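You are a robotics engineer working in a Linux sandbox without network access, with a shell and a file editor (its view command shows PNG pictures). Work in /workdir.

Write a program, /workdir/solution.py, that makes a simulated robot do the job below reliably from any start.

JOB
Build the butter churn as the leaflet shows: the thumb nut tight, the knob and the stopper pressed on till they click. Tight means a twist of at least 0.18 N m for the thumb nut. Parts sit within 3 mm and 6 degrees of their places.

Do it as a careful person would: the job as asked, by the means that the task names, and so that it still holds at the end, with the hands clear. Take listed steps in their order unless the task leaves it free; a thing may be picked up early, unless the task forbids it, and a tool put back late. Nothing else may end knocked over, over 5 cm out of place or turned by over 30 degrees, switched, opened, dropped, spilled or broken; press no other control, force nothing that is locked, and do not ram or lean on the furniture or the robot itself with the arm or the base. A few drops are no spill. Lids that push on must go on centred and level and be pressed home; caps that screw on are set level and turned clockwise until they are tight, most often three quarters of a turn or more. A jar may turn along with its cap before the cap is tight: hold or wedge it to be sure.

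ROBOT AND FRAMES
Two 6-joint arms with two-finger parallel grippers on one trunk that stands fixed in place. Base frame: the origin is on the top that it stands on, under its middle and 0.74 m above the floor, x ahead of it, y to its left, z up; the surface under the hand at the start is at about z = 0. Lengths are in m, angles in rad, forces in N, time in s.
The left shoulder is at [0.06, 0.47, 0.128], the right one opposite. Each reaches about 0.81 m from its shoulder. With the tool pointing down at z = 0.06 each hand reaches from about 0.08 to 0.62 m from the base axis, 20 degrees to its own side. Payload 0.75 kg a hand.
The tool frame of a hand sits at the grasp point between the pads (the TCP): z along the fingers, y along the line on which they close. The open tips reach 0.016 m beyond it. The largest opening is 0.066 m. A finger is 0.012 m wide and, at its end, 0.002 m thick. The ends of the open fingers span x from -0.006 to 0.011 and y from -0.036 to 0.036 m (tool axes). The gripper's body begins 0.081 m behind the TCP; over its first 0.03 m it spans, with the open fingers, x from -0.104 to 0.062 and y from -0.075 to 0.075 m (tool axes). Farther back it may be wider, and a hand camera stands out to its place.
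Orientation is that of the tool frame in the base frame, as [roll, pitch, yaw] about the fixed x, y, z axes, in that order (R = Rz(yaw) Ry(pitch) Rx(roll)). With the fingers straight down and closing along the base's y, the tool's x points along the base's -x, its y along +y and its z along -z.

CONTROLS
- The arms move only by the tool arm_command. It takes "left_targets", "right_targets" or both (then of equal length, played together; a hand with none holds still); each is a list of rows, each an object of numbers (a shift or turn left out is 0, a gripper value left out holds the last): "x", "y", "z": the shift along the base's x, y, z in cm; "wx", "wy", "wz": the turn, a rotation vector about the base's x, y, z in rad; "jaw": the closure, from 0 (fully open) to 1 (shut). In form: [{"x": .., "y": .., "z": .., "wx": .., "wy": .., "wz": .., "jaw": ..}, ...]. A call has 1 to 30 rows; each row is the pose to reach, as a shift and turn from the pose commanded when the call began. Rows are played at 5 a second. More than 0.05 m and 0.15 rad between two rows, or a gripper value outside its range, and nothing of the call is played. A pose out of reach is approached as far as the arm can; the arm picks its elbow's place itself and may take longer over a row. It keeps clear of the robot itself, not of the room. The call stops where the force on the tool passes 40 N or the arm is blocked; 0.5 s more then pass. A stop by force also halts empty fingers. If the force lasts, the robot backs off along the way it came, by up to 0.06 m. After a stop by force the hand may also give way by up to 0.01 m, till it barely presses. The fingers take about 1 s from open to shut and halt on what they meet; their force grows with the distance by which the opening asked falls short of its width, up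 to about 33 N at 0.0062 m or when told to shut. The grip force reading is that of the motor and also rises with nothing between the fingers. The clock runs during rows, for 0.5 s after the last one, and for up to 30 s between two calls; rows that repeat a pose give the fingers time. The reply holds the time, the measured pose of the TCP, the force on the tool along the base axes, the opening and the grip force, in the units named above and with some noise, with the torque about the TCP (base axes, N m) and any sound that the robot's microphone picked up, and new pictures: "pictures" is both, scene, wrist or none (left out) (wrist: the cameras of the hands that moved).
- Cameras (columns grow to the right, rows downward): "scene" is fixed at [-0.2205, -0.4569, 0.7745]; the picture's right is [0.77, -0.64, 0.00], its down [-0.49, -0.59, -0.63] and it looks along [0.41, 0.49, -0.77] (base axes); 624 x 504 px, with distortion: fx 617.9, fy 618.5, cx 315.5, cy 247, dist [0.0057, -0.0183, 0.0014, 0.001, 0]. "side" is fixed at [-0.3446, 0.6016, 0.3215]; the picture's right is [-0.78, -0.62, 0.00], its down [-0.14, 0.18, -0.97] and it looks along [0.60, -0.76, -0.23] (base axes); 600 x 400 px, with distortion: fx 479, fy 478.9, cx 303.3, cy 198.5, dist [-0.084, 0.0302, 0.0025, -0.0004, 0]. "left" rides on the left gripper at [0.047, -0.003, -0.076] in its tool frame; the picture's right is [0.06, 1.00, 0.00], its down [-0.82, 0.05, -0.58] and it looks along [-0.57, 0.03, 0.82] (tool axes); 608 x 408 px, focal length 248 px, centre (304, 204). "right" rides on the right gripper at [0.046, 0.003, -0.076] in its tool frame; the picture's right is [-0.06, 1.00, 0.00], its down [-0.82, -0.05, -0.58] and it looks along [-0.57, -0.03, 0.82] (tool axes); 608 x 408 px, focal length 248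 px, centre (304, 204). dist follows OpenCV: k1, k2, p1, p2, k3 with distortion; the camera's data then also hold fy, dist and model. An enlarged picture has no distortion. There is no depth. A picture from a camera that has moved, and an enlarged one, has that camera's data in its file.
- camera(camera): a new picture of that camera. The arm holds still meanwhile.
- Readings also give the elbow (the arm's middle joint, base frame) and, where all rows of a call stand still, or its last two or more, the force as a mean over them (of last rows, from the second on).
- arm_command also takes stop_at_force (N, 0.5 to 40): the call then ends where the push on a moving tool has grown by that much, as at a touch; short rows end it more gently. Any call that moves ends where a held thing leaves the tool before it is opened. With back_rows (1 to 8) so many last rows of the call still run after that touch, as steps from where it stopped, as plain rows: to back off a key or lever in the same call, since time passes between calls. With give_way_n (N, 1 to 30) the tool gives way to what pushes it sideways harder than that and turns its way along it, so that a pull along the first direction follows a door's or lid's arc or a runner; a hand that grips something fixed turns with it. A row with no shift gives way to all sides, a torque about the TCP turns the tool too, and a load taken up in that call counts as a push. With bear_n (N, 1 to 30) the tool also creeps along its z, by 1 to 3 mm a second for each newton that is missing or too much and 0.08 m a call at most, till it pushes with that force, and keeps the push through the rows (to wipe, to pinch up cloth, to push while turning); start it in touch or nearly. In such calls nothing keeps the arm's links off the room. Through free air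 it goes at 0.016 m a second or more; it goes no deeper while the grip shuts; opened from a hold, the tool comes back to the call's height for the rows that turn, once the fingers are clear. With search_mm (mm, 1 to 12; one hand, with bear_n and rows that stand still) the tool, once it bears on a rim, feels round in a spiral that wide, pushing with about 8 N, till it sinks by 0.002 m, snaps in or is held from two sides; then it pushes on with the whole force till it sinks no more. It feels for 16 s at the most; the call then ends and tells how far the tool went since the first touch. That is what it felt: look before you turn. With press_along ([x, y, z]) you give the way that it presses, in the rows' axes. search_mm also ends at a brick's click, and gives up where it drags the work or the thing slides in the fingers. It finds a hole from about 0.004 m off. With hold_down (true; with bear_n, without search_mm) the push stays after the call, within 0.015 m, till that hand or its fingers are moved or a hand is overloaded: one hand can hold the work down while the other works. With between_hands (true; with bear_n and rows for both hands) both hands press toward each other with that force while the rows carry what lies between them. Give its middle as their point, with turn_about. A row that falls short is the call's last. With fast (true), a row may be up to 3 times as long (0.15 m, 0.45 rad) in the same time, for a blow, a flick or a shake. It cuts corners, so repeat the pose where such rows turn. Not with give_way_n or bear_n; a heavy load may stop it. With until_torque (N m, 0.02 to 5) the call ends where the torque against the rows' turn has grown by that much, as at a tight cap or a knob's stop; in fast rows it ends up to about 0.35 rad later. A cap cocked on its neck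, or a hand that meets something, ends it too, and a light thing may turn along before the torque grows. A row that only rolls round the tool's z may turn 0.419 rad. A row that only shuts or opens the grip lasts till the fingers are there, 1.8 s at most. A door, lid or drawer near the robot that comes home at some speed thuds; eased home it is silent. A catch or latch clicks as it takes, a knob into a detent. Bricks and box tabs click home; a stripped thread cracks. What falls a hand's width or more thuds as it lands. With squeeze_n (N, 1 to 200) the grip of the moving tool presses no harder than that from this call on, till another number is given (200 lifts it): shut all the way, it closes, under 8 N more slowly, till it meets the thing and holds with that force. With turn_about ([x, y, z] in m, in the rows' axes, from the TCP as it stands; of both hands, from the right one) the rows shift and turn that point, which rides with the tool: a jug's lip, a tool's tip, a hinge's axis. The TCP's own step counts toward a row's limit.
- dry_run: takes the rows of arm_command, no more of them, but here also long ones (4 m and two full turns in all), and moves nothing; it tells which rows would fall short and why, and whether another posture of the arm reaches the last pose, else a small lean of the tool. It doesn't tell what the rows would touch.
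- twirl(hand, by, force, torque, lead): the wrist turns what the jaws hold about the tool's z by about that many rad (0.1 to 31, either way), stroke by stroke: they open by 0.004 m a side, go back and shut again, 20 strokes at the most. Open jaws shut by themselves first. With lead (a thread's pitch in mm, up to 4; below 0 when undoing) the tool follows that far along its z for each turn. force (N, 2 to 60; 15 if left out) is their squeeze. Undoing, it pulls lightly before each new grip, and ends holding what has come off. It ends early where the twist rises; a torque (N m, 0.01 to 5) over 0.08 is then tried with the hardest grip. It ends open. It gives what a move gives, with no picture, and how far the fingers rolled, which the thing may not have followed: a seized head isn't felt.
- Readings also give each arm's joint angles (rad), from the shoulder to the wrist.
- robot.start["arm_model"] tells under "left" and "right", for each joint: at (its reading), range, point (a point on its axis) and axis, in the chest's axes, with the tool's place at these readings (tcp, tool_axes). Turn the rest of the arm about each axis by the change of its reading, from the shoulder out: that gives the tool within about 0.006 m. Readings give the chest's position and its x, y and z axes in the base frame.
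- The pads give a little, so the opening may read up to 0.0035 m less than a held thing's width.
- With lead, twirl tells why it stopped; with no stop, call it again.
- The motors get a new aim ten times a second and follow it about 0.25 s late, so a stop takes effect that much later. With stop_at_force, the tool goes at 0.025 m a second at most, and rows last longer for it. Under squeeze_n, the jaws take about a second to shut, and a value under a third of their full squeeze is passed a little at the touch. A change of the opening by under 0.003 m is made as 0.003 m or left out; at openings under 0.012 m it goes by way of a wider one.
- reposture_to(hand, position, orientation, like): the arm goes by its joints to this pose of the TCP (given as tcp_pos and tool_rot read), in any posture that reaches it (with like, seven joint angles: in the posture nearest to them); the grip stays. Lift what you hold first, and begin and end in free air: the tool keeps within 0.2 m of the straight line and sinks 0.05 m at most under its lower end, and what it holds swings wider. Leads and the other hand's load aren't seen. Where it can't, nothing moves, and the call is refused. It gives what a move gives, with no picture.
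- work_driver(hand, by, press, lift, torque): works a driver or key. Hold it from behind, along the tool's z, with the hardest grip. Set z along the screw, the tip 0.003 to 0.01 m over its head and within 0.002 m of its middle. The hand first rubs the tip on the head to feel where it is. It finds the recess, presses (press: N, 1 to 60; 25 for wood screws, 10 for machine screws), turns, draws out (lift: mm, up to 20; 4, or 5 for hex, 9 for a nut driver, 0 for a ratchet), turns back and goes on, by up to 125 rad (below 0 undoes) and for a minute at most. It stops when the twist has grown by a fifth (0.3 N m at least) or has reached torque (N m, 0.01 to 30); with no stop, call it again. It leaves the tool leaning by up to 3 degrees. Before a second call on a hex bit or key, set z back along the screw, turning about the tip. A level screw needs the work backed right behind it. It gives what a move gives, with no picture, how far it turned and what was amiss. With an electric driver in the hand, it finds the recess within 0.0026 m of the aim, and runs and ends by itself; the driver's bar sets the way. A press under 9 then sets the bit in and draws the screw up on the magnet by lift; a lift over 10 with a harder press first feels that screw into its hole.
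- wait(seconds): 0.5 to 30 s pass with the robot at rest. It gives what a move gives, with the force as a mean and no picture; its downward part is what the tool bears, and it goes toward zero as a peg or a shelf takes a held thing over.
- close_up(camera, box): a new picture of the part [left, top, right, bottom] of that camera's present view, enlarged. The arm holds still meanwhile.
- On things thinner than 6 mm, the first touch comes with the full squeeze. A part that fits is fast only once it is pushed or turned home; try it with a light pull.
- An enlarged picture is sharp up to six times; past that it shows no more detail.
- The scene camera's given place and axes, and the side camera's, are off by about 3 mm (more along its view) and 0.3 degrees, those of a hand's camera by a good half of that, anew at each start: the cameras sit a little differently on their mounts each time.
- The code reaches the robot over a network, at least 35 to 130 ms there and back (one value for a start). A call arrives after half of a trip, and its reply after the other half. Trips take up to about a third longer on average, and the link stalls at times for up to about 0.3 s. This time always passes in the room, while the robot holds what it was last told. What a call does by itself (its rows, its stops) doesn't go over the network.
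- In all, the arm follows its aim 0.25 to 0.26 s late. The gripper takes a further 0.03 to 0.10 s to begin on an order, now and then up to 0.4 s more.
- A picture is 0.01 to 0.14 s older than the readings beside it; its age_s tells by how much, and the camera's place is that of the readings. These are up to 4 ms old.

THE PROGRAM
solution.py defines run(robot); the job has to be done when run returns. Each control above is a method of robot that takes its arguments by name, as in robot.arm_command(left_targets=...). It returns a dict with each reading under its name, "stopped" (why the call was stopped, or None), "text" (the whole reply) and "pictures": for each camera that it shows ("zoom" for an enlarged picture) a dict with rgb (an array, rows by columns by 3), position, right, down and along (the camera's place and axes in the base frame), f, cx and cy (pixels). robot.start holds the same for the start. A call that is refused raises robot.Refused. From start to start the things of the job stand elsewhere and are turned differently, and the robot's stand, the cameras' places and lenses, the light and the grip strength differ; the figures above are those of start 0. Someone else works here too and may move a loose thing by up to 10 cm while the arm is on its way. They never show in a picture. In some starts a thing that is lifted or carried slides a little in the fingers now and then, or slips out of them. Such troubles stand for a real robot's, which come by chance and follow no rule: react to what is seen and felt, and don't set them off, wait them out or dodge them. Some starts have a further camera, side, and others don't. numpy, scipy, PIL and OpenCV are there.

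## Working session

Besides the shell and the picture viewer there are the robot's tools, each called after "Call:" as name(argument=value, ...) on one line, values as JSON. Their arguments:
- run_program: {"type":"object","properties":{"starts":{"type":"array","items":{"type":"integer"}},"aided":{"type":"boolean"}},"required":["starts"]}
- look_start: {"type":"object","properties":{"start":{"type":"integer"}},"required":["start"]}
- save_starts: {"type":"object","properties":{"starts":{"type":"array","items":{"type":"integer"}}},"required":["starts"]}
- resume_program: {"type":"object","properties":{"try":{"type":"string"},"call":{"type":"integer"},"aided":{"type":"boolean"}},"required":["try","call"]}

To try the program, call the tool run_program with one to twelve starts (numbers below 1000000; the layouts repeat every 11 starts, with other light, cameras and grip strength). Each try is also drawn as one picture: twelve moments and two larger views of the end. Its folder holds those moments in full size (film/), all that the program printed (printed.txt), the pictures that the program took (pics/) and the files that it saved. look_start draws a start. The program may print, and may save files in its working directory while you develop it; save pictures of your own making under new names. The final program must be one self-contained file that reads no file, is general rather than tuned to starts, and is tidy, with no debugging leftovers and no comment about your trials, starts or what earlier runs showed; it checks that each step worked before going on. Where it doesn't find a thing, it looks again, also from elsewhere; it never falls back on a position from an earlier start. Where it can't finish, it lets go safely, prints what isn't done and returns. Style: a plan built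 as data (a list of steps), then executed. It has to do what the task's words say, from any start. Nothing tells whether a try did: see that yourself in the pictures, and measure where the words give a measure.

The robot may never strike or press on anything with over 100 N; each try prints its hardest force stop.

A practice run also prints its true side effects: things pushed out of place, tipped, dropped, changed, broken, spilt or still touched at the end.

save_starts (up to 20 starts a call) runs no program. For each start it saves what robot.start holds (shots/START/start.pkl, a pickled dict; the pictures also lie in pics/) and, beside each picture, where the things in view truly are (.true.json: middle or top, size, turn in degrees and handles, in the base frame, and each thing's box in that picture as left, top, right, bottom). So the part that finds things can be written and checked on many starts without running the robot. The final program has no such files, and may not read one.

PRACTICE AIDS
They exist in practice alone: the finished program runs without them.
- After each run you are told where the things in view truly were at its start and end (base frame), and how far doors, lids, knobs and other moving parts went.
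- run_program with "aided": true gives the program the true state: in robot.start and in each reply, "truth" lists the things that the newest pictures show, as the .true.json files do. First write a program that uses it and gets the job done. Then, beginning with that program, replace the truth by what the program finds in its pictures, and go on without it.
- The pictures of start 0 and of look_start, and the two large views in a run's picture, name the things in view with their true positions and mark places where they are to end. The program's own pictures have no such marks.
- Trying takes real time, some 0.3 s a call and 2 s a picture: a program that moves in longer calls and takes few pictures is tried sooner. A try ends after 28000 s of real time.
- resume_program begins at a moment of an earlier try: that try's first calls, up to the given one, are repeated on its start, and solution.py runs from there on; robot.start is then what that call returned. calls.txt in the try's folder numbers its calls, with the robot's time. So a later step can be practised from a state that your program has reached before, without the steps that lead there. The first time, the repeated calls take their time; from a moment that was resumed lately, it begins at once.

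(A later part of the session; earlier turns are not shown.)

```bash
cd /workdir; cat src/b_arm.py src/g_plan.py
```

```text
# ---------------------------------------------------------------- arms

JOINTS = [0, 1, 3, 4, 5, 6]
HALF_DEADBAND = np.array([3.5, 17.0, 5.0, 4.0, 5.5, 6.0]) * 1e-3
WAIST_LIMIT = 1.315
WIDEST = 66 * MM


class Setback(Exception):
    """A step didn't go as it should; it may be tried again."""


class Link:
    """The robot with its newest readings and the sounds heard so far."""

    def __init__(self, robot):
        self.robot, self.reading, self.sounds = robot, robot.start, []

    def call(self, name, **arguments):
        try:
            reply = getattr(self.robot, name)(**arguments)
        except self.robot.Refused as refusal:
            raise Setback(f"{name} was refused: {refusal}") from None
        if "left_tcp_pos" in reply:
            self.reading = reply
        if "heard" in reply:
            self.sounds.append(str(reply["heard"]))
        return reply


class Chain:
    """Kinematics of one arm."""

    def __init__(self, start, side):
        model = start["arm_model"][side]
        chest = pose(start["chest position"], Rotation.from_matrix(np.array(start["chest axes"]).T).as_matrix())
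        self.zero = np.array(model["at"])[JOINTS]
        self.limits = np.array(model["range"])[JOINTS]
        self.limits[0, 1] = WAIST_LIMIT
        self.points = apply(chest, np.array(model["point"])[JOINTS])
        self.axes = unit(np.array(model["axis"])[JOINTS] @ chest[:3, :3].T)
        self.tool = chest @ pose(model["tcp"], Rotation.from_matrix(np.array(model["tool_axes"]).T).as_matrix())

    def forward(self, joints, jacobian=False):
        turns = turn(self.axes * (joints - self.zero)[:, None])
        carried, axes, points = np.eye(4), np.zeros((6, 3)), np.zeros((6, 3))
        for j, (point, rotation) in enumerate(zip(self.points, turns)):
            axes[j], points[j] = carried[:3, :3] @ self.axes[j], apply(carried, point)
            carried = carried @ pose(point - rotation @ point, rotation)
        tool = carried @ self.tool
        return (tool, np.vstack([np.cross(axes, tool[:3, 3] - points).T, axes.T])) if jacobian else tool

    def joint_point(self, joints, index):
        point = self.points[index]
        for j in reversed(range(index)):
            point = self.points[j] + turn(self.axes[j] * (joints[j] - self.zero[j])) @ (point - self.points[j])
        return point

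    def solve(self, goal, joints):
        """Joint angles near the given ones that reach the goal, or None."""
        joints = np.array(joints, float)
        for _ in range(40):
            tool, jacobian = self.forward(joints, True)
            error = np.r_[goal[:3, 3] - tool[:3, 3], turn_vector(goal[:3, :3] @ tool[:3, :3].T)]
            if np.abs(error).max() < 1e-5:
                return joints
            step = np.linalg.solve(jacobian.T @ jacobian + 1e-7 * np.eye(6), jacobian.T @ error)
            joints += step * min(1.0, 0.4 / np.abs(step).max())
        return None

    def upright_posture(self, goal):
        """Joint angles with the elbow up and the wrist bent down that come near the goal."""
        joints = np.array([1.0, 0.1, 2.0, 0.0, 1.0, 0.0])
        joints[5] = heading(inverse(self.forward(joints)) @ goal) * np.sign(self.axes[5] @ self.tool[:3, 2])
        return joints


class Arm:
    """Moves one arm. Its true joint angles are the read ones plus offsets. Each joint's command leads its goal
    by that joint's friction band, whose middle and width are learnt on the way."""

    def __init__(self, link, side):
        self.link, self.side = link, side
        self.chain = Chain(link.robot.start, side)
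        self.offsets = np.zeros(6)
        self.band = np.stack([np.zeros(6), HALF_DEADBAND], 1)
        self.band_doubt = np.array([np.diag([0.01, 0.25 * half]) ** 2 for half in HALF_DEADBAND])
        self.joints = self.command = self.read_joints()

    def read(self, name):
        return self.link.reading[f"{self.side}_{name}"]

    def read_joints(self):
        """The joint angles, made finer by the tool's read pose."""
        joints = np.array(self.read("joint angles"))[JOINTS]
        finer = self.chain.solve(pose(self.read("tcp_pos"), Rotation.from_euler("xyz", self.read("tool_rot")).as_matrix()), joints)
        return joints if finer is None or np.abs(finer - joints).max() > 0.004 else finer

    def call(self, name, **arguments):
        reply = self.link.call(name, **arguments)
        self.joints = self.read_joints()
        return reply

    @property
    def pose(self):
        return self.chain.forward(self.joints + self.offsets)

    @property
    def opening(self):
        return self.read("grip_width")

    def solve(self, goal, near=None, margin=0.0):
        """Read joint angles that truly bring the tool to the goal, or None."""
        joints = self.chain.solve(goal, self.chain.upright_posture(goal) if near is None else near + self.offsets)
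        if joints is None:
            return None
        joints = joints - self.offsets
        if near is None:
            joints = wrap(joints)
        low, high = self.chain.limits.T
        return joints if ((joints > low + margin) & (joints < high - margin)).all() else None

    @staticmethod
    def strain(joints):
        """A cost that grows as the waist or the wrist nears its limit or the elbow straightens."""
        return 30 * max(joints[0] - WAIST_LIMIT + 0.07, 0) + 5 * max(0.65 - joints[2], 0) + 10 * max(abs(joints[5]) - 2.7, 0)

    def rows(self, commands, jaw=None):
        origin = self.chain.forward(self.command)
        rows = []
        for command in commands:
            goal = self.chain.forward(command)
            values = np.r_[100 * (goal[:3, 3] - origin[:3, 3]), turn_vector(goal[:3, :3] @ origin[:3, :3].T)]
            rows.append(dict(zip(("x", "y", "z", "wx", "wy", "wz"), values.tolist())))
            if jaw is not None:
                rows[-1]["jaw"] = float(jaw)
        return rows

    def send(self, commands, opening=None, **options):
        """Plays joint commands; tells whether they were played to their end."""
        jaw = None if opening is None else np.clip(1 - opening / WIDEST, 0, 1)
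        reply = self.call("arm_command", **{f"{self.side}_targets": self.rows(commands, jaw)}, **options)
        if reply["stopped"] or "out of reach" in reply["text"] or "bear_n" in options:
            self.forget_command()
        else:
            self.command = np.array(commands[-1])
        return not reply["stopped"] and "out of reach" not in reply["text"]

    def forget_command(self):
        self.command = self.joints
        self.band[:, 0] = 0
        self.band_doubt[:, 0, 0] += 0.015 ** 2

    def follow(self, path, opening=None, learn=True, **options):
        """Goes through a list of read joint angles."""
        steps = np.diff(np.vstack([self.joints, path]), axis=0)
        travel = np.abs(steps).sum(0)
        signs = np.sign(steps) * (travel > 1.0e-3)
        commands = np.array(path) + self.band[:, 0] + self.band[:, 1] * signs
        for first in range(0, len(commands), 30):
            if not self.send(commands[first:first + 30], opening, **options):
                return False
        if learn:
            self.learn_band(signs[-1], travel)
        return True

    def learn_band(self, signs, travel):
        lead = self.command - self.joints
        for j in np.flatnonzero(signs):
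            doubt = self.band_doubt[j]
            doubt += np.diag([0.001 + 0.04 * min(travel.max(), 0.8), 0.0003 + 0.002 * min(travel[j], 0.4)]) ** 2
            row = np.array([1.0, signs[j]])
            gain = doubt @ row / (row @ doubt @ row + 0.0018 ** 2)
            self.band[j] += gain * (lead[j] - row @ self.band[j])
            doubt -= np.outer(gain, row @ doubt)
        self.band[:, 1] = np.clip(self.band[:, 1], 0.3 * HALF_DEADBAND, 2.0 * HALF_DEADBAND)

    @staticmethod
    def shares(length, ease=True):
        """How far along each row lies, on a way that is so many full rows long."""
        count = int(np.ceil(max(length, 1e-3)))
        shares = np.arange(1, count + 1) / count
        return np.r_[0.3 / count, shares[:-1], 1 - 0.3 / count, 1] if ease else shares

    def line(self, goal, stride, joints=None):
        """Joint angles along the straight line to a pose."""
        joints = self.joints if joints is None else joints
        origin = self.chain.forward(joints + self.offsets)
        shift = goal[:3, 3] - origin[:3, 3]
        spin = turn_vector(goal[:3, :3] @ origin[:3, :3].T)
        length = max(np.linalg.norm(shift) / stride, np.linalg.norm(spin) / 0.06)
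        path = []
        for share in self.shares(length, np.linalg.norm(shift) > 12 * MM):
            joints = self.solve(pose(origin[:3, 3] + share * shift, turn(share * spin) @ origin[:3, :3]), joints, -0.005)
            if joints is None:
                raise Setback(f"the {self.side} arm can't reach {np.round(goal[:3, 3], 3)}")
            path.append(joints)
        return path

    def arc(self, start, end):
        """Joint angles along the way on which all joints turn evenly."""
        jacobians = [self.chain.forward(start + share * (end - start), True)[1] for share in (0, 0.5, 1)]
        speeds = np.abs(np.linalg.norm((np.array(jacobians) @ (end - start)).reshape(3, 2, 3), axis=2)).max(0)
        return [start + share * (end - start) for share in self.shares(max(speeds[0] / 0.03, speeds[1] / 0.11))]

    def permits(self, path):
        """Whether the robot itself finds the whole path within reach."""
        rows = self.rows(path[(len(path) - 1) % 3::3][-30:])
        return "every row is in reach" in self.link.call("dry_run", **{f"{self.side}_targets": rows})["text"]

    def move(self, goal, stride=20 * MM, **options):
        if not self.follow(self.line(goal, stride), **options):
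            raise self.fell_short()

    def fell_short(self):
        return Setback(f"the {self.side} arm fell short: {self.link.reading['stopped'] or 'out of reach'}")

    def slopes(self, point):
        """How a point of the tool moves, and how the tool turns, with each joint."""
        tool, jacobian = self.chain.forward(self.joints + self.offsets, True)
        return np.vstack([jacobian[:3] + np.cross(jacobian[3:].T, tool[:3, :3] @ point).T, jacobian[3:]])

    def miss(self, point, goal):
        """The shift in x and y and the turn about z that would be left, were the shoulder alone to bring
        a point of the tool to the height that it has in the goal."""
        error = np.r_[apply(goal, point) - apply(self.pose, point), turn_vector(goal[:3, :3] @ self.pose[:3, :3].T)]
        drop = self.slopes(point)[:, 1]
        return (error - drop * error[2] / drop[2])[[0, 1, 5]]

    def shake(self, command, size, stride, fading, count):
        """Lets the wrist swing ever less about a command, going round by stride in each row."""
        phases = stride * np.arange(count) + 45 * DEG
        swings = size * fading ** np.arange(count)[:, None] * np.c_[np.zeros((count, 3)), np.cos(phases), np.sin(phases), 0 * phases]
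        return self.send(list(command + swings) + [command])

    def trim(self, point, goal, tolerance):
        """Takes out the miss with the wrist alone, shaking it so that it doesn't stick."""
        for _ in range(3):
            miss = self.miss(point, goal)
            miss[2] *= abs(miss[2]) > 2 * DEG
            if np.linalg.norm(miss[:2]) < tolerance and not miss[2]:
                return
            step = np.linalg.solve(self.slopes(point)[[0, 1, 5], 3:], miss)
            step *= min(1, 0.05 / np.abs(step[:2]).max())
            if self.shake(self.joints + self.band[:, 0] + np.r_[0, 0, 0, step], 0.023, np.pi, 0.8, 9):
                self.band[:, 0] = self.command - self.joints

    def dip(self, depth, roll=0.0, **options):
        """Goes down with the shoulder alone, so that the arm stays as it was trimmed, and rolls the wrist about the
        vertical meanwhile; tells whether it got that far."""
        slopes = self.slopes(np.zeros(3))
        step = np.array([0, -depth / slopes[2, 1], 0, 0, 0, roll * np.sign(slopes[5, 5])])
        shares = self.shares(max(abs(depth) / (3 * MM), abs(roll) / 0.12), bool(roll))
        return self.follow([self.joints + share * step for share in shares], **options)

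    def roll(self, angle, **options):
        """Rolls the wrist about the vertical while the arm keeps its push; tells whether it got that far."""
        step = np.eye(6)[5] * angle * np.sign(self.slopes(np.zeros(3))[5, 5])
        return self.send([self.command + share * step for share in self.shares(abs(angle) / 0.12)], **options)

    def grip(self, opening, squeeze=None):
        self.send([self.command] * 2, opening, **({} if squeeze is None else {"squeeze_n": squeeze}))


# ---------------------------------------------------------------- the plan (lengths in mm, angles in degrees)

@dataclass(frozen=True)
class Grip:
    """How a part is taken: the height of the fingertips over its foot, its width there, the leans and sways of the
    hand in order of choice, and, if they matter, the hand's possible yaws and its best one from the part's heading."""
    tips: float
    width: float
    leans: tuple = (18, 24, 12, 6, 0, -10)
    yaws: tuple = ()
    facing: float = None
    sways: tuple = (0,)
    squeeze: float = 20
    pad: float = 2.5


@dataclass(frozen=True)
class Survey:
    """A hand finds parts, the plainest first, from lookouts that are given as x and the distance to its own side."""
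    hand: str
    parts: tuple
    lookouts: tuple
    kind, job = "survey", None


@dataclass(frozen=True)
class Shift:
    """The pot is slid by its rim, if need be, to within the x and y where both hands reach it well."""
    hand: str
    low: tuple
    high: tuple
    kind, job = "shift", None


@dataclass(frozen=True)
class Nudge:
    """The press on the knob leans the shaft toward the crank and takes the lid along by its play. The lid is pushed
    back so far, and has to go at least so far."""
    hand: str
    push: float
    least: float
    kind, job = "nudge", "setting the shaft upright"


@dataclass(frozen=True)
class Gate:
    """A close fit: the part that sets its place, the height at which it begins, how well a part has to be centred on
    it and how deep it goes before it counts as in. If the held part hides much of the guide, the stack is followed
    by a landmark, and the guide itself only if enough of it peeps out."""
    guide: str
    height: float
    tolerance: float = 0.8
    depth: float = 3.5
    landmark: str = None
    peeps: bool = False


@dataclass(frozen=True)
class Step:
    """A part goes through its gates to a seat with its foot at a height over the table, radius from the guide's axis.
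    It is let go drop above that. key is its angle to the shaft's flats, heading the way it had best point.
    To see the stack, the hand first stands ahead of it or beside it."""
    part: str
    hand: str
    grip: Grip
    foot: float
    gates: tuple
    radius: float = 0.0
    drop: float = 1.0
    key: float = None
    heading: float = None
    ahead: float = 25.0
    beside: float = 0.0
    kind: str = "set"

    @property
    def job(self):
        return f"fitting the {self.part}"


ACROSS_FLATS = tuple(range(30, 360, 60))
DASHER = Grip(15.5, 26.2, yaws=ACROSS_FLATS)
CRANK = Grip(3, 24, (24, 18, 12, 6, 0), (-20, -10, 0, 10, 20, 25), 15, (0, 3, 6, 9, -6), 33)
LID_DECK = 124.5
SHOULDER = Gate("shaft", 145)
STUD = Gate("shaft", 174, 0.6, landmark="lid")
PIN = Gate("crank", 168.5, depth=6.5, landmark="lid", peeps=True)
TRAY_LOOKOUTS = ((150, 240), (250, 280), (190, 150), (200, 360), (280, 130), (270, 380))
POT_LOOKOUTS = ((200, 50), (230, 130), (230, -40), (290, 40), (170, 170))
TRAYS = {"left": Survey("left", ("lid", "lower dasher", "upper dasher", "stopper"), TRAY_LOOKOUTS),
         "right": Survey("right", ("nut", "crank", "bush", "spacer", "knob", "shaft", "washer"), TRAY_LOOKOUTS)}
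RECENTRE_POT = Shift("right", (186, -74), (240, 3))

PLAN = [
    TRAYS["left"],
    Survey("right", ("pot",), POT_LOOKOUTS),
    TRAYS["right"],
    Shift("right", (193, -66), (232, -5)),
    Step("shaft", "right", Grip(100, 12, (0, 5, 10), ACROSS_FLATS, squeeze=33), 20, (Gate("pot", 37),), drop=0, ahead=0),
    RECENTRE_POT,
    Step("lower dasher", "left", DASHER, 42.5, (SHOULDER,), drop=35, key=0, ahead=45),
    Step("spacer", "right", Grip(4, 24), 66.5, (SHOULDER,), drop=22),
    Step("upper dasher", "left", DASHER, 80.5, (SHOULDER,), drop=3, key=0, ahead=45),
    Step("lid", "left", Grip(19.5, 34, (20, 25, 15), tuple(range(0, 360, 10)), 50), 107.5,
         (Gate("shaft", 145, 1.5), Gate("pot", 115.6, 1.0, landmark="shaft")), heading=25, ahead=0, beside=125),
    Step("bush", "right", Grip(13, 30), 123.7, (SHOULDER, Gate("lid", 135.5))),
    Step("stopper", "left", Grip(14, 24), 114.5, (Gate("lid", LID_DECK),), radius=34.6, drop=2, kind="press"),
    Step("crank", "right", CRANK, 145, (Gate("shaft", 156),), key=30),
    Step("washer", "right", Grip(-2, 22, squeeze=33), 157, (replace(STUD, peeps=True),), drop=8),
    Step("nut", "right", Grip(5.5, 28.8, (0, 9, 18, 24), pad=0.5), 160, (STUD,), kind="screw"),
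    Step("knob", "right", Grip(14, 23), 155, (PIN,), radius=55, drop=4, kind="press"),
    Nudge("right", 6, 2),
]

# The heights at which the parts stand at first, and the radius and height of the holders that some stand on.
FEET = {"pot": 0, "shaft": 4, "lower dasher": 4, "spacer": 4, "upper dasher": 4, "lid": 4, "bush": 4, "stopper": 4,
        "crank": 4, "washer": 14, "nut": 4, "knob": 4}
HOLDERS = {"shaft": (17, 22), "washer": (8, 17)}
LOOKOUT_HEIGHT = 225
REST = (200, 300, 240)
```

```bash
cd /workdir; sed -n 1,420p src/i_build.py
```

```text
# ---------------------------------------------------------------- carrying out the steps

TIP_REACH = 16 * MM
TIP = UP * TIP_REACH


class Task:
    """One step of the plan as it is carried out. After a setback it recovers and is performed again."""

    TRIES = 8

    def __init__(self, bench, step, part="pot"):
        self.bench, self.step = bench, step
        self.hand, self.thing = bench.hands[step.hand], bench.things[part]

    def choose(self, options, spared, opening=None):
        """The cheapest choice of (cost, choice, poses) whose poses the hand reaches, clear of all but the spared."""
        hand, ranked = self.hand, []
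        for cost, choice, goals in options:
            path = [hand.solve(goal, margin=0.02) for goal in goals]
            if all(joints is not None for joints in path):
                gap = self.bench.gaps(hand, path, spared, opening).min()
                if gap > -8 * MM:
                    ranked.append((cost + max(12 - gap / MM, 0) / 3 + max(map(hand.strain, path)), choice, goals))
        for spare, (_, choice, goals) in itertools.product((8 * MM, 0), sorted(ranked, key=lambda option: option[0])[:12]):
            with suppress(Setback):
                path = self.bench.route(hand, goals[0], opening)
                inward = unit((hand.chain.points[0] - goals[-1][:3, 3]) * [1, 1, 0]) - UP
                if hand.permits(path + hand.line(shifted(goals[-1], inward * spare), 20 * MM, path[-1])):
                    return choice
        raise Setback(f"no pose of the {hand.side} hand suits the {self.thing.name}")

    def align(self, aim, point, watch, tolerance, above=0.0):
        """Moves, looks and corrects till a point of the tool is in line with where the aim has it, and so far above."""
        hand = self.hand

        def error():
            return apply(aim(), point()) + UP * above - apply(hand.pose, point())

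        for _ in range(3):
            tilt = np.linalg.norm(turn_vector(aim()[:3, :3] @ hand.pose[:3, :3].T)[:2])
            far_off = tilt > 1.8 * DEG or np.linalg.norm(error()[:2]) > 4 * MM or abs(error()[2]) > 7 * MM
            if far_off and hand.solve(shifted(aim(), UP * above), hand.joints) is not None:
                hand.move(shifted(aim(), UP * above), 10 * MM)
            for _ in range(2):
                if abs(error()[2]) > 1.5 * MM:
                    hand.dip(-error()[2])
            hand.trim(point(), aim(), 0.65 * tolerance)
            watch()
            if np.linalg.norm(hand.miss(point(), aim())[:2]) < tolerance and abs(error()[2]) < 2.5 * MM:
                return

    def rise(self):
        """Takes the fingertips, and what they hold, straight up to over all that stands near them."""
        hand, tips = self.hand, apply(self.hand.pose, TIP)
        near = [top[2] for top, radius in self.bench.columns() if np.linalg.norm((top - tips)[:2]) < radius + 60 * MM]
        level = max(near + [40 * MM]) + 12 * MM
        lowest = min(tips[2], hand.held.pose[2, 3] if hand.held else np.inf)
        if lowest < level - 3 * MM:
            try:
                hand.move(shifted(hand.pose, UP * (level - lowest)), 12 * MM, learn=False)
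            except Setback:
                hand.dip(lowest - level, learn=False)

    def recover(self):
        self.rise()

    def abandon(self):
        self.recover()


class Surveying(Task):
    def perform(self):
        self.bench.survey(self.step)


class Shifting(Task):
    OPENING = 28 * MM

    def pinch(self, angle, side, lean, shift):
        rotation = hand_rotation(angle + side * 90 * DEG, lean)
        tips = self.thing.centre + turn(UP * angle)[:, 0] * self.thing.shape.face_radii.mean() - UP * 14 * MM + shift
        return pose(tips - rotation @ [3 * MM, 0, TIP_REACH], rotation)

    def way(self, margin):
        """The shift that brings the pot so far inside its limits."""
        place, low, high = self.thing.centre[:2], np.array(self.step.low) * MM, np.array(self.step.high) * MM
        return np.r_[np.where((place < low) | (place > high), np.clip(place, low + margin, high - margin) - place, 0), 0]

    def slide(self):
        bench, hand, pot = self.bench, self.hand, self.thing
        way, options = self.way(10 * MM), []
        for choice in itertools.product(np.arange(0, 360, 30) * DEG, (1, -1), (0, 12 * DEG)):
            goals = [self.pinch(*choice, shift) for shift in (UP * 80 * MM, 0, way)]
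            options.append((2 * abs(unit(way) @ goals[0][:3, 0]) + 0.3 * abs(yaw_of(goals[0])) + choice[2], choice, goals))
        choice = self.choose(options, bench.stack, self.OPENING)
        bench.travel(hand, self.pinch(*choice, UP * 80 * MM), self.OPENING)
        expected = pot.centre
        if not bench.sight(hand, pot, 20 * MM) or np.linalg.norm(pot.centre - expected) > 15 * MM:
            return
        hand.move(self.pinch(*choice, 0), 12 * MM)
        hand.grip(0, 25)
        if hand.opening < 6 * MM:
            hand.move(shifted(hand.pose, way), 4 * MM, learn=False)
            bench.shift_with(pot, Snapshot(hand), shifted(pot.pose, way))
            pot.stay += 1
        hand.grip(self.OPENING)
        hand.move(shifted(hand.pose, UP * 80 * MM), 15 * MM)

    def perform(self):
        if self.thing.frame is None:
            self.bench.find_churn(self.hand)
        for _ in range(3):
            if self.way(0).any():
                self.bench.rest(self.bench.other(self.hand))
                self.slide()
                self.bench.find_churn(self.hand)

    def recover(self):
        self.hand.grip(self.OPENING)
        self.rise()


class Setting(Task):
    """Takes a part and sets it on its seat."""

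    def __init__(self, bench, step):
        super().__init__(bench, step, step.part)
        self.grip, self.opening = step.grip, (step.grip.width + 16) * MM
        self.gate = step.gates[0]
        self.stance = None
        self.tried, self.homes = [], []
        self.angle = self.held_score = self.setbacks = 0
        self.touching = False

    @property
    def guide(self):
        return self.bench.things[self.gate.guide]

    # ------------------------------------------------------------ taking

    def grasp(self, lift, stance=None):
        """The hand's pose so far over its hold. The fingertips can't pass the foot of a part that is off its holder."""
        yaw, lean, sway = stance or self.stance
        placed, tips = self.thing.pose, self.grip.tips * MM
        if self.thing.astray and abs(placed[2, 3] - FEET[self.thing.name] * MM) > 4 * MM:
            tips = max(tips, 0.5 * MM)
        rotation = swing(UP, placed[:3, 2]) @ hand_rotation(yaw + (heading(placed) if self.grip.yaws else 0), lean, sway)
        return pose(apply(placed, UP * (tips + lift)) - rotation @ [self.grip.pad * MM, 0, TIP_REACH], rotation)

    def choose_stance(self, lift):
        grip, options = self.grip, []
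        for yaw, lean, sway in itertools.product(grip.yaws or range(-120, 121, 20), grip.leans, grip.sways):
            stance = (yaw * DEG, lean * DEG, sway * DEG)
            goals = [self.grasp(height, stance) for height in (lift, 0)]
            twist = yaw_of(goals[0]) if grip.facing is None else wrap((yaw - grip.facing) * DEG)
            tried = sum(abs(wrap(stance[0] - old, np.pi)) < 25 * DEG for old in self.tried)
            unevenness = 0.25 * abs(sway) + 3 * abs(goals[0][2, 1])
            options.append((0.5 * grip.leans.index(lean) + unevenness + abs(twist) + 2 * tried, stance, goals))
        self.stance = self.choose(options, [self.thing] + self.bench.under(self.thing.centre), self.opening)

    def find_part(self):
        """Looks for the part on its tray, round the pot and on the lid; tells whether it is found."""
        bench, hand, thing = self.bench, self.hand, self.thing
        bench.survey(TRAYS[hand.side])
        if thing.frame is None and not bench.search(hand, [thing], POT_LOOKOUTS) and bench.base.name == "lid":
            thing.foot = LID_DECK * MM
            bench.search(hand, [thing], POT_LOOKOUTS[:3])
        return thing.frame is not None

    def hover_over_part(self, lift):
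        """Brings the open hand over the part, wherever it now is."""
        bench, hand, thing = self.bench, self.hand, self.thing
        for _ in range(3):
            if thing.frame is None and not self.find_part():
                break
            self.choose_stance(lift)
            bench.travel(hand, self.grasp(lift), self.opening)
            expected = thing.centre
            if not bench.sight(hand, thing, 20 * MM, np.pi if thing.shape.radius < 20 * MM else 20 * DEG):
                thing.frame = None
            elif np.linalg.norm(thing.centre - expected) < 25 * MM:
                return
        self.count_as_lost()
        raise Setback(f"the {thing.name} isn't found")

    def watch_part(self):
        view = self.hand.look(self.thing.surroundings(8 * MM, max(self.thing.shape.face[2] - 70 * MM, 0)))
        if not self.bench.see(view, self.thing, 5 * MM, 3 * MM, 1.5 * DEG, 6 * DEG):
            raise Setback(f"the {self.thing.name} is no longer under the hand")

    def is_gripped(self):
        return -5.5 * MM < self.hand.opening - self.grip.width * MM < 2.5 * MM

    def take(self):
        bench, hand, thing, grip = self.bench, self.hand, self.thing, self.grip
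        over = thing.shape.height - grip.tips * MM + 5 * MM
        self.hover_over_part(over + 25 * MM)
        self.tried.append(self.stance[0])
        for lift, tolerance in ((over, 2.5 * MM), (0, 1.2 * MM)):
            self.align(lambda: self.grasp(lift), lambda: TIP, self.watch_part, tolerance)
        stood, on_stack = thing.pose, bench.under(thing.centre)
        if not on_stack:
            self.homes.append(stood)
        hand.grip(0, grip.squeeze)
        if not self.is_gripped():
            raise Setback(f"the fingers missed the {thing.name}")
        hand.held, self.held_score, self.touching, self.setbacks = thing, 1.0, False, 0
        thing.place(hand, stood)
        thing.astray = False
        thing.local = shifted(thing.local, [0, -apply(thing.local, UP * grip.tips * MM)[1], 0])
        hand.move(shifted(hand.pose, UP * 40 * MM), 10 * MM)
        self.watch_held(hand.look(thing.surroundings(6 * MM)))
        if thing.name in HOLDERS:
            radius, height = np.array(HOLDERS[thing.name]) * MM
            bench.holders.setdefault(thing.name, (np.r_[stood[:2, 3], height], radius))
        if on_stack:
            self.rise()
        if grip.facing is not None and abs(wrap(self.stance[0] - grip.facing * DEG)) > 45 * DEG and len(self.homes) > 1:
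            self.put_back(self.homes[0])
            self.tried.clear()
            raise Setback(f"the {thing.name} has to be taken another way round")

    def slips(self):
        """The poses to which the part may have slid or tipped in the fingers."""
        thing, pads = self.thing, self.hand.pose @ pose(0.75 * TIP)
        for drop in np.arange(0, min(thing.shape.height - self.grip.tips * MM, 30 * MM), 5 * MM):
            yield shifted(thing.pose, -UP * drop)
        for axis in np.array([(1, 0, 0), (-1, 0, 0), (0, 1, 0), (0, -1, 0)]):
            yield pads @ pose(rotation=turn(axis * 10 * DEG)) @ inverse(pads) @ thing.pose

    def watch_held(self, view):
        """Finds how the part sits in the fingers. The more it seems to have tipped, the better that has to fit."""
        bench, thing = self.bench, self.thing
        if not self.is_gripped():
            raise Setback(f"the {thing.name} has slipped out")
        fit = bench.match(view, thing, thing.pose, 1.5 * MM, 1.5 * MM, 0.7 * DEG, 3 * DEG)
        if fit.score < 0.9 * self.held_score:
            axis = (inverse(view.frame.pose) @ thing.pose)[:3, 2]
            fits = [bench.match(view, thing, guess, 6 * MM, 8 * MM, 6 * DEG, 20 * DEG) for guess in self.slips()]
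            fit = max([fit] + fits,
                      key=lambda other: other.score - 0.02 * (other is not fit) - 0.3 * np.linalg.norm(other.pose[:3, 2] - axis))
        if not bench.holds_up(thing, fit) and fit.score < 0.75 * self.held_score:
            raise Setback(f"the {thing.name} isn't seen in the fingers")
        self.held_score = fit.score
        thing.place(self.hand, view.frame.pose @ fit.pose)

    # ------------------------------------------------------------ building in

    def seat(self, height, angle=None):
        """The part's pose with its foot at a height over the table, in line with its guide."""
        angle = self.angle if angle is None else angle
        if self.step.key is not None:
            angle += heading(self.bench.things["shaft"].pose) + self.step.key * DEG
        return pose(apply(self.guide.pose, [self.step.radius * MM, 0, height - self.guide.foot]), turn(UP * angle))

    def carry(self, height, angle=None):
        return self.seat(height, angle) @ inverse(self.thing.local)

    def height(self):
        """How high the part's foot is over the table."""
        return self.thing.pose[2, 3] - self.guide.pose[2, 3] + self.guide.foot

    def stand_off(self, angle):
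        goal = self.carry(self.bench.top + 22 * MM, angle)
        if self.step.beside:
            goal = self.carry(self.bench.top + 22 * MM, angle - yaw_of(goal))
            return shifted(goal, [0, self.step.beside * MM * (1 if self.hand.side == "left" else -1), 0])
        return shifted(goal, turn(UP * yaw_of(goal))[:, 0] * self.step.ahead * MM)

    def choose_angle(self):
        step, options = self.step, []
        for angle in np.arange(0, 360, 15 if step.key is None else 60) * DEG:
            goals = [self.stand_off(angle), self.carry(self.bench.top, angle), self.carry((step.foot + step.drop) * MM, angle)]
            cost = abs(yaw_of(goals[1])) if step.heading is None else abs(wrap(angle - step.heading * DEG))
            options.append((cost, angle, goals[bool(step.beside):]))
        self.angle = self.choose(options, self.bench.under(self.seat(self.bench.top)[:3, 3]))

    def inspect_stack(self, guide):
        """Looks at the pot or its lid, then closer at a guide on its axis; tells whether they are where they were."""
        bench, hand, base = self.bench, self.hand, self.bench.base
        if not bench.sight(hand, base, 25 * MM):
            return False
        if guide is base:
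            return not (self.step.radius and hand.held) or bench.find_hole(hand, base)
        guide.place(base.frame, pose(base.pose[:3, 3] + UP * (guide.foot - base.foot), turn(UP * heading(guide.pose))))
        lowest = max(guide.shape.height - (55 if base.name == "pot" else 30) * MM, 0)
        view = hand.look(guide.surroundings(18 * MM if base.name == "pot" else 8 * MM, lowest))
        span = 8 * MM if base.name == "pot" else 3 * MM
        return bench.see(view, guide, span, 1.5 * MM, 0.7 * DEG, np.pi, alone=True)

    def hover_over_stack(self):
        bench, hand = self.bench, self.hand
        self.gate, self.touching = self.step.gates[0], False
        for _ in range(3):
            self.choose_angle()
            bench.travel(hand, self.stand_off(self.angle))
            expected = self.seat(0.0)
            if not self.inspect_stack(self.guide):
                bench.find_churn(hand)
            elif np.linalg.norm((self.seat(0.0) - expected)[:2, 3]) < 25 * MM:
                self.choose_angle()
                return
        raise Setback("the churn isn't where it is looked for")

    def watch_both(self):
        """Sees the held part and the gate's landmark in one view. Once they may touch, that may be pushed or hidden."""
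        thing, landmark = self.thing, self.bench.things[self.gate.landmark or self.gate.guide]
        circle = disc(np.clip(thing.shape.radius + 8 * MM, 20 * MM, 30 * MM))
        points = apply(thing.pose, [(x, y, z) for x, y in circle for z in (-20 * MM, min(thing.shape.height, 35 * MM))])
        if len(landmark.shape.face_radii):
            points = np.vstack([points, landmark.surroundings(2 * MM, landmark.shape.face[2])])
        view = self.hand.look(points)
        self.watch_held(view)
        alone, spin = self.touching and landmark.hinge is not None, 0.0 if landmark.name == "lid" else 4 * DEG
        seen = any(self.bench.see(view, landmark, span, 1 * MM, 0.5 * DEG, spin, alone) for span in (3.5 * MM, 8 * MM))
        if not (seen or self.touching or self.bench.see(view, self.bench.base, 8 * MM, 1 * MM, 0.5 * DEG)):
            raise Setback(f"the {landmark.name} isn't seen under the {thing.name}")
        if self.gate.peeps:
            self.watch_guide(view)

    def watch_guide(self, view):
        """Finds what peeps out of the guide. With the seat off its axis, that only tells how it has turned."""
        guide, known = self.guide, self.guide.pose
        if self.bench.see(view, guide, 2 * MM, 1 * MM, 0.5 * DEG, 12 * DEG, alone=True) and self.step.radius:
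            x, y, _ = apply(inverse(known), self.seat(self.gate.height * MM)[:3, 3])
            guide.place(view.frame, spun(known, np.arctan2(y, x)))

    def line_up(self, height, tolerance, above):
        self.align(lambda: self.carry(height), lambda: self.thing.local[:3, 3], self.watch_both, tolerance, above)

    def rub(self, size, fading, count):
        """Leans on the part a little and stirs it round."""
        self.hand.shake(self.hand.command + 0.006 * np.eye(6)[1], size, 60 * DEG, fading, count)

    def pass_gate(self, gate):
        """Sets the part in line, pushes it gently into the fit, and rubs it round on the rim if it doesn't go in."""
        inside, self.gate = (gate.height - gate.depth) * MM, gate
        for attempt in range(4):
            self.line_up(gate.height * MM, gate.tolerance * MM, 4 * MM)
            self.hand.dip(self.height() - inside + 4.5 * MM, learn=False)
            if (attempt or self.height() > inside - 0.5 * MM) and self.is_gripped():
                self.rub(0.018 + 0.006 * attempt, 0.96, 18)
            self.watch_both()
            beside = np.linalg.norm((self.thing.pose - self.seat(inside))[:2, 3])
            if self.height() < inside and beside < 5 * MM and self.thing.is_level:
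                return
        raise Setback(f"the {self.thing.name} doesn't go in")

    def lower(self, height):
        """Takes the part down to a height, and on the way into the middle of the churn if it is on a leaning shaft."""
        guide = self.guide
        if guide.hinge is not None:
            lean = (self.bench.base.centre - guide.centre) * [1, 1, 0]
            guide.place(guide.frame, tipped(guide.pose, guide.hinge, guide.shape.face, lean))
        for level in (max(self.height() - 10 * MM, height), height):
            if self.height() > level + 1.5 * MM:
                self.hand.move(self.carry(level), 8 * MM, learn=False)
        for slack in (2.5 * MM, 4 * MM, 5 * MM, 5 * MM):
            if self.height() < height + slack:
                return
            self.hand.dip(3 * MM, learn=False)
            self.rub(0.018, 0.9, 9)
        raise Setback(f"the {self.thing.name} sticks on its way down")

    def release(self, height):
        """Opens the fingers; from now on the part belongs to the stack, with its foot at this height."""
        bench, hand, thing = self.bench, self.hand, self.thing
        hand.grip((self.grip.width + 10) * MM)
        hand.held = None
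        thing.foot = self.step.foot * MM
        thing.place(Snapshot(hand), self.seat(height))
        thing.stay += 1
        bench.stack.append(thing)
        bench.things["shaft"].hinge = None if bench.things["bush"] in bench.stack else UP * 9 * MM

    def put_on(self):
        self.lower((self.step.foot + self.step.drop) * MM)
        self.release(self.step.foot * MM)

    def unstack(self):
        """Counts the part as loose again, so that it is taken anew."""
        self.bench.stack.remove(self.thing)
        self.thing.foot = self.thing.pose[2, 3]

    def fasten(self):
        """A part that is merely set only has to be down on its seat."""
        self.check_seat(7.5 * MM)

    def look_at_seat(self):
        """Finds the part on the stack; tells how far from its seat it is."""
        thing = self.thing
        self.rise()
        expected, to_gate = thing.pose, self.step.gates[0].height * MM - self.height()
        for lift in [0, 8 * MM, 16 * MM] + [to_gate] * int(to_gate > 20 * MM):
            thing.place(thing.frame, shifted(expected, UP * lift))
            view = self.hand.look(thing.surroundings(10 * MM, max(thing.shape.face[2] - 70 * MM, 0)))
            if self.bench.see(view, thing, 8 * MM, 6 * MM, 3 * DEG, 30 * DEG if lift else 10 * DEG, alone=True):
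                return (thing.pose - self.seat(thing.foot))[:3, 3]
        thing.place(thing.frame, expected)
        if self.setbacks > 1:
            self.unstack()
            self.count_as_lost()
        raise Setback(f"the {thing.name} isn't seen on the churn")

    def check_seat(self, leeway):
        """A part that is beside its seat, canted or more than the leeway over it has to be taken anew."""
        error = self.look_at_seat()
        if np.linalg.norm(error[:2]) > 10 * MM or error[2] > leeway or not self.thing.is_level:
            self.unstack()
            raise Setback(f"the {self.thing.name} isn't down on its seat")

    def perform(self):
        """Goes on from wherever the part is: loose, in the hand or on the stack."""
        bench = self.bench
        if self.thing not in bench.stack:
            bench.rest(bench.other(self.hand))
            if bench.base.frame is None:
```

```bash
cd /workdir; sed -n 420,500p src/i_build.py; echo ......; sed -n 690,745p src/i_build.py; cat mk.sh
```

```text
            if bench.base.frame is None:
                bench.find_churn(self.hand)
            if not self.hand.held:
                self.take()
            self.hover_over_stack()
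            self.line_up(bench.top + 7 * MM, 1.5 * MM, 0.0)
            self.touching = True
            for gate in self.step.gates:
                self.pass_gate(gate)
            self.put_on()
        self.fasten()
        self.withdraw()

    def withdraw(self):
        self.rise()

    def put_back(self, home):
        hand, goal = self.hand, home @ inverse(self.thing.local)
        self.bench.travel(hand, shifted(goal, UP * 40 * MM))
        with suppress(Setback):
            hand.move(shifted(goal, UP * MM), 8 * MM)
        hand.grip(self.opening)
        hand.held = None
        self.count_as_lost()
        self.rise()

    def count_as_lost(self):
        self.thing.frame, self.thing.foot, self.thing.astray = None, FEET[self.thing.name] * MM, True

    def recover(self):
        """Gets the hand clear. A part that fails again is taken anew, or looked for elsewhere if it isn't on the stack."""
        bench, hand, thing = self.bench, self.hand, self.thing
        self.setbacks += 1
        if hand.held:
            hand.call("wait", seconds=1)
        if hand.held and not self.is_gripped():
            if self.touching or bench.under(thing.centre):
                self.release(self.step.foot * MM)
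            else:
                hand.held = None
                self.count_as_lost()
        if not hand.held and hand.opening > 2 * MM:
            hand.grip(max(hand.opening, (self.grip.width + 10) * MM))
        self.withdraw()
        if hand.held and bench.base.name == "pot":
            Shifting(bench, replace(RECENTRE_POT, hand=bench.other(hand).side)).perform()
        if hand.held and self.setbacks > 1 and thing.name not in HOLDERS:
            self.put_back(self.homes[-1])
        if not hand.held and self.setbacks > 2 and thing.foot == FEET[thing.name] * MM:
            self.count_as_lost()
        if thing in bench.stack:
            bench.find_churn(hand)
            if thing is not bench.base and self.inspect_stack(self.guide):
                thing.place(self.guide.frame, self.seat(self.height()))

    def abandon(self):
        with suppress(Setback):
            self.recover()
        if self.hand.held:
            self.put_back(self.homes[-1])


class Pressing(Setting):
    """Sets a part into its fit and presses it home with the shut fingers."""

    FORCES = (10, 14, 18, 21, 24, 27, 30)

    def __init__(self, bench, step):
        super().__init__(bench, step)
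        bench.link.sounds.clear()

    def has_clicked(self):
        return any(word in sound for sound in self.bench.link.sounds for word in ("snap", "click"))

    def put_on(self):
        self.release(self.height())

    def fingertips_on(self, stance, lift):
        rotation = hand_rotation(*stance)
        return pose(apply(self.thing.pose, UP * (self.thing.shape.height + lift)) - rotation @ TIP, rotation)

......
        view = self.hand.look(self.thing.surroundings(4 * MM, self.thing.shape.face[2]))
        if not any(self.bench.see(view, self.thing, span, 3 * MM, 1 * DEG) for span in (8 * MM, 25 * MM)):
            raise Setback("the lid isn't seen beside the fingers")

    def perform(self):
        bench, hand, lid = self.bench, self.hand, self.thing
        crank, options = heading(bench.things["crank"].pose), []
        for aside, lean in itertools.product(np.array([-25, 25, -40, 40]) * DEG, np.array([25, 30, 35]) * DEG):
            goals = [self.beside_rim(crank + aside, lean, *place) for place in ((30 * MM, 50 * MM), (self.GAP, 0))]
            options.append((3 * abs(aside) + 3 * lean, (crank + aside, lean), goals))
        stance = self.choose(options, [part for part in bench.stack if part.name != "knob"], 0.0)
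        bench.travel(hand, self.beside_rim(*stance, 30 * MM, 50 * MM), 0.0)
        self.watch_lid()
        self.align(lambda: self.beside_rim(*stance, self.GAP), lambda: self.EDGE, self.watch_lid, 2 * MM)
        start, before = hand.pose, lid.centre
        hand.move(self.beside_rim(*stance, -self.step.push * MM), 3 * MM, learn=False)
        hand.move(start, 5 * MM, learn=False)
        self.watch_lid()
        self.rise()
        if (before - lid.centre) @ turn(UP * stance[0])[:, 0] < self.step.least * MM:
            raise Setback("the lid hasn't moved back")

    def recover(self):
        self.rise()
        self.bench.find_churn(self.hand)


TASKS = {"survey": Surveying, "shift": Shifting, "set": Setting, "press": Pressing, "screw": Screwing, "nudge": Nudging}


def carry_out(task):
    """Tries a task till it is done; gives the last setback if it can't be."""
    for tries_left in reversed(range(task.TRIES)):
        try:
            return task.perform()
        except Setback as setback:
            with suppress(Setback):
                task.recover() if tries_left else task.abandon()
            if not tries_left:
                return setback


def execute(bench, plan):
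    """Carries out the steps in their order, up to a failed one that is a part of the job and not only a help to it."""
    for index, step in enumerate(plan):
        setback = carry_out(TASKS[step.kind](bench, step))
        if setback and step.job:
            print(f"Not done: {', '.join(later.job for later in plan[index:] if later.job)} ({setback}).")
            break
    for hand in bench.hands.values():
        with suppress(Setback):
            bench.rest(hand)


def run(robot):
    execute(Bench(robot), PLAN)
#!/bin/bash
cd /workdir; cat src/*.py > solution.py; if [ "$1" != final ]; then cat devtail.py >> solution.py; echo "$1" >> solution.py; fi; python3 -c "exec(open('solution.py').read())" && wc -l solution.py
```

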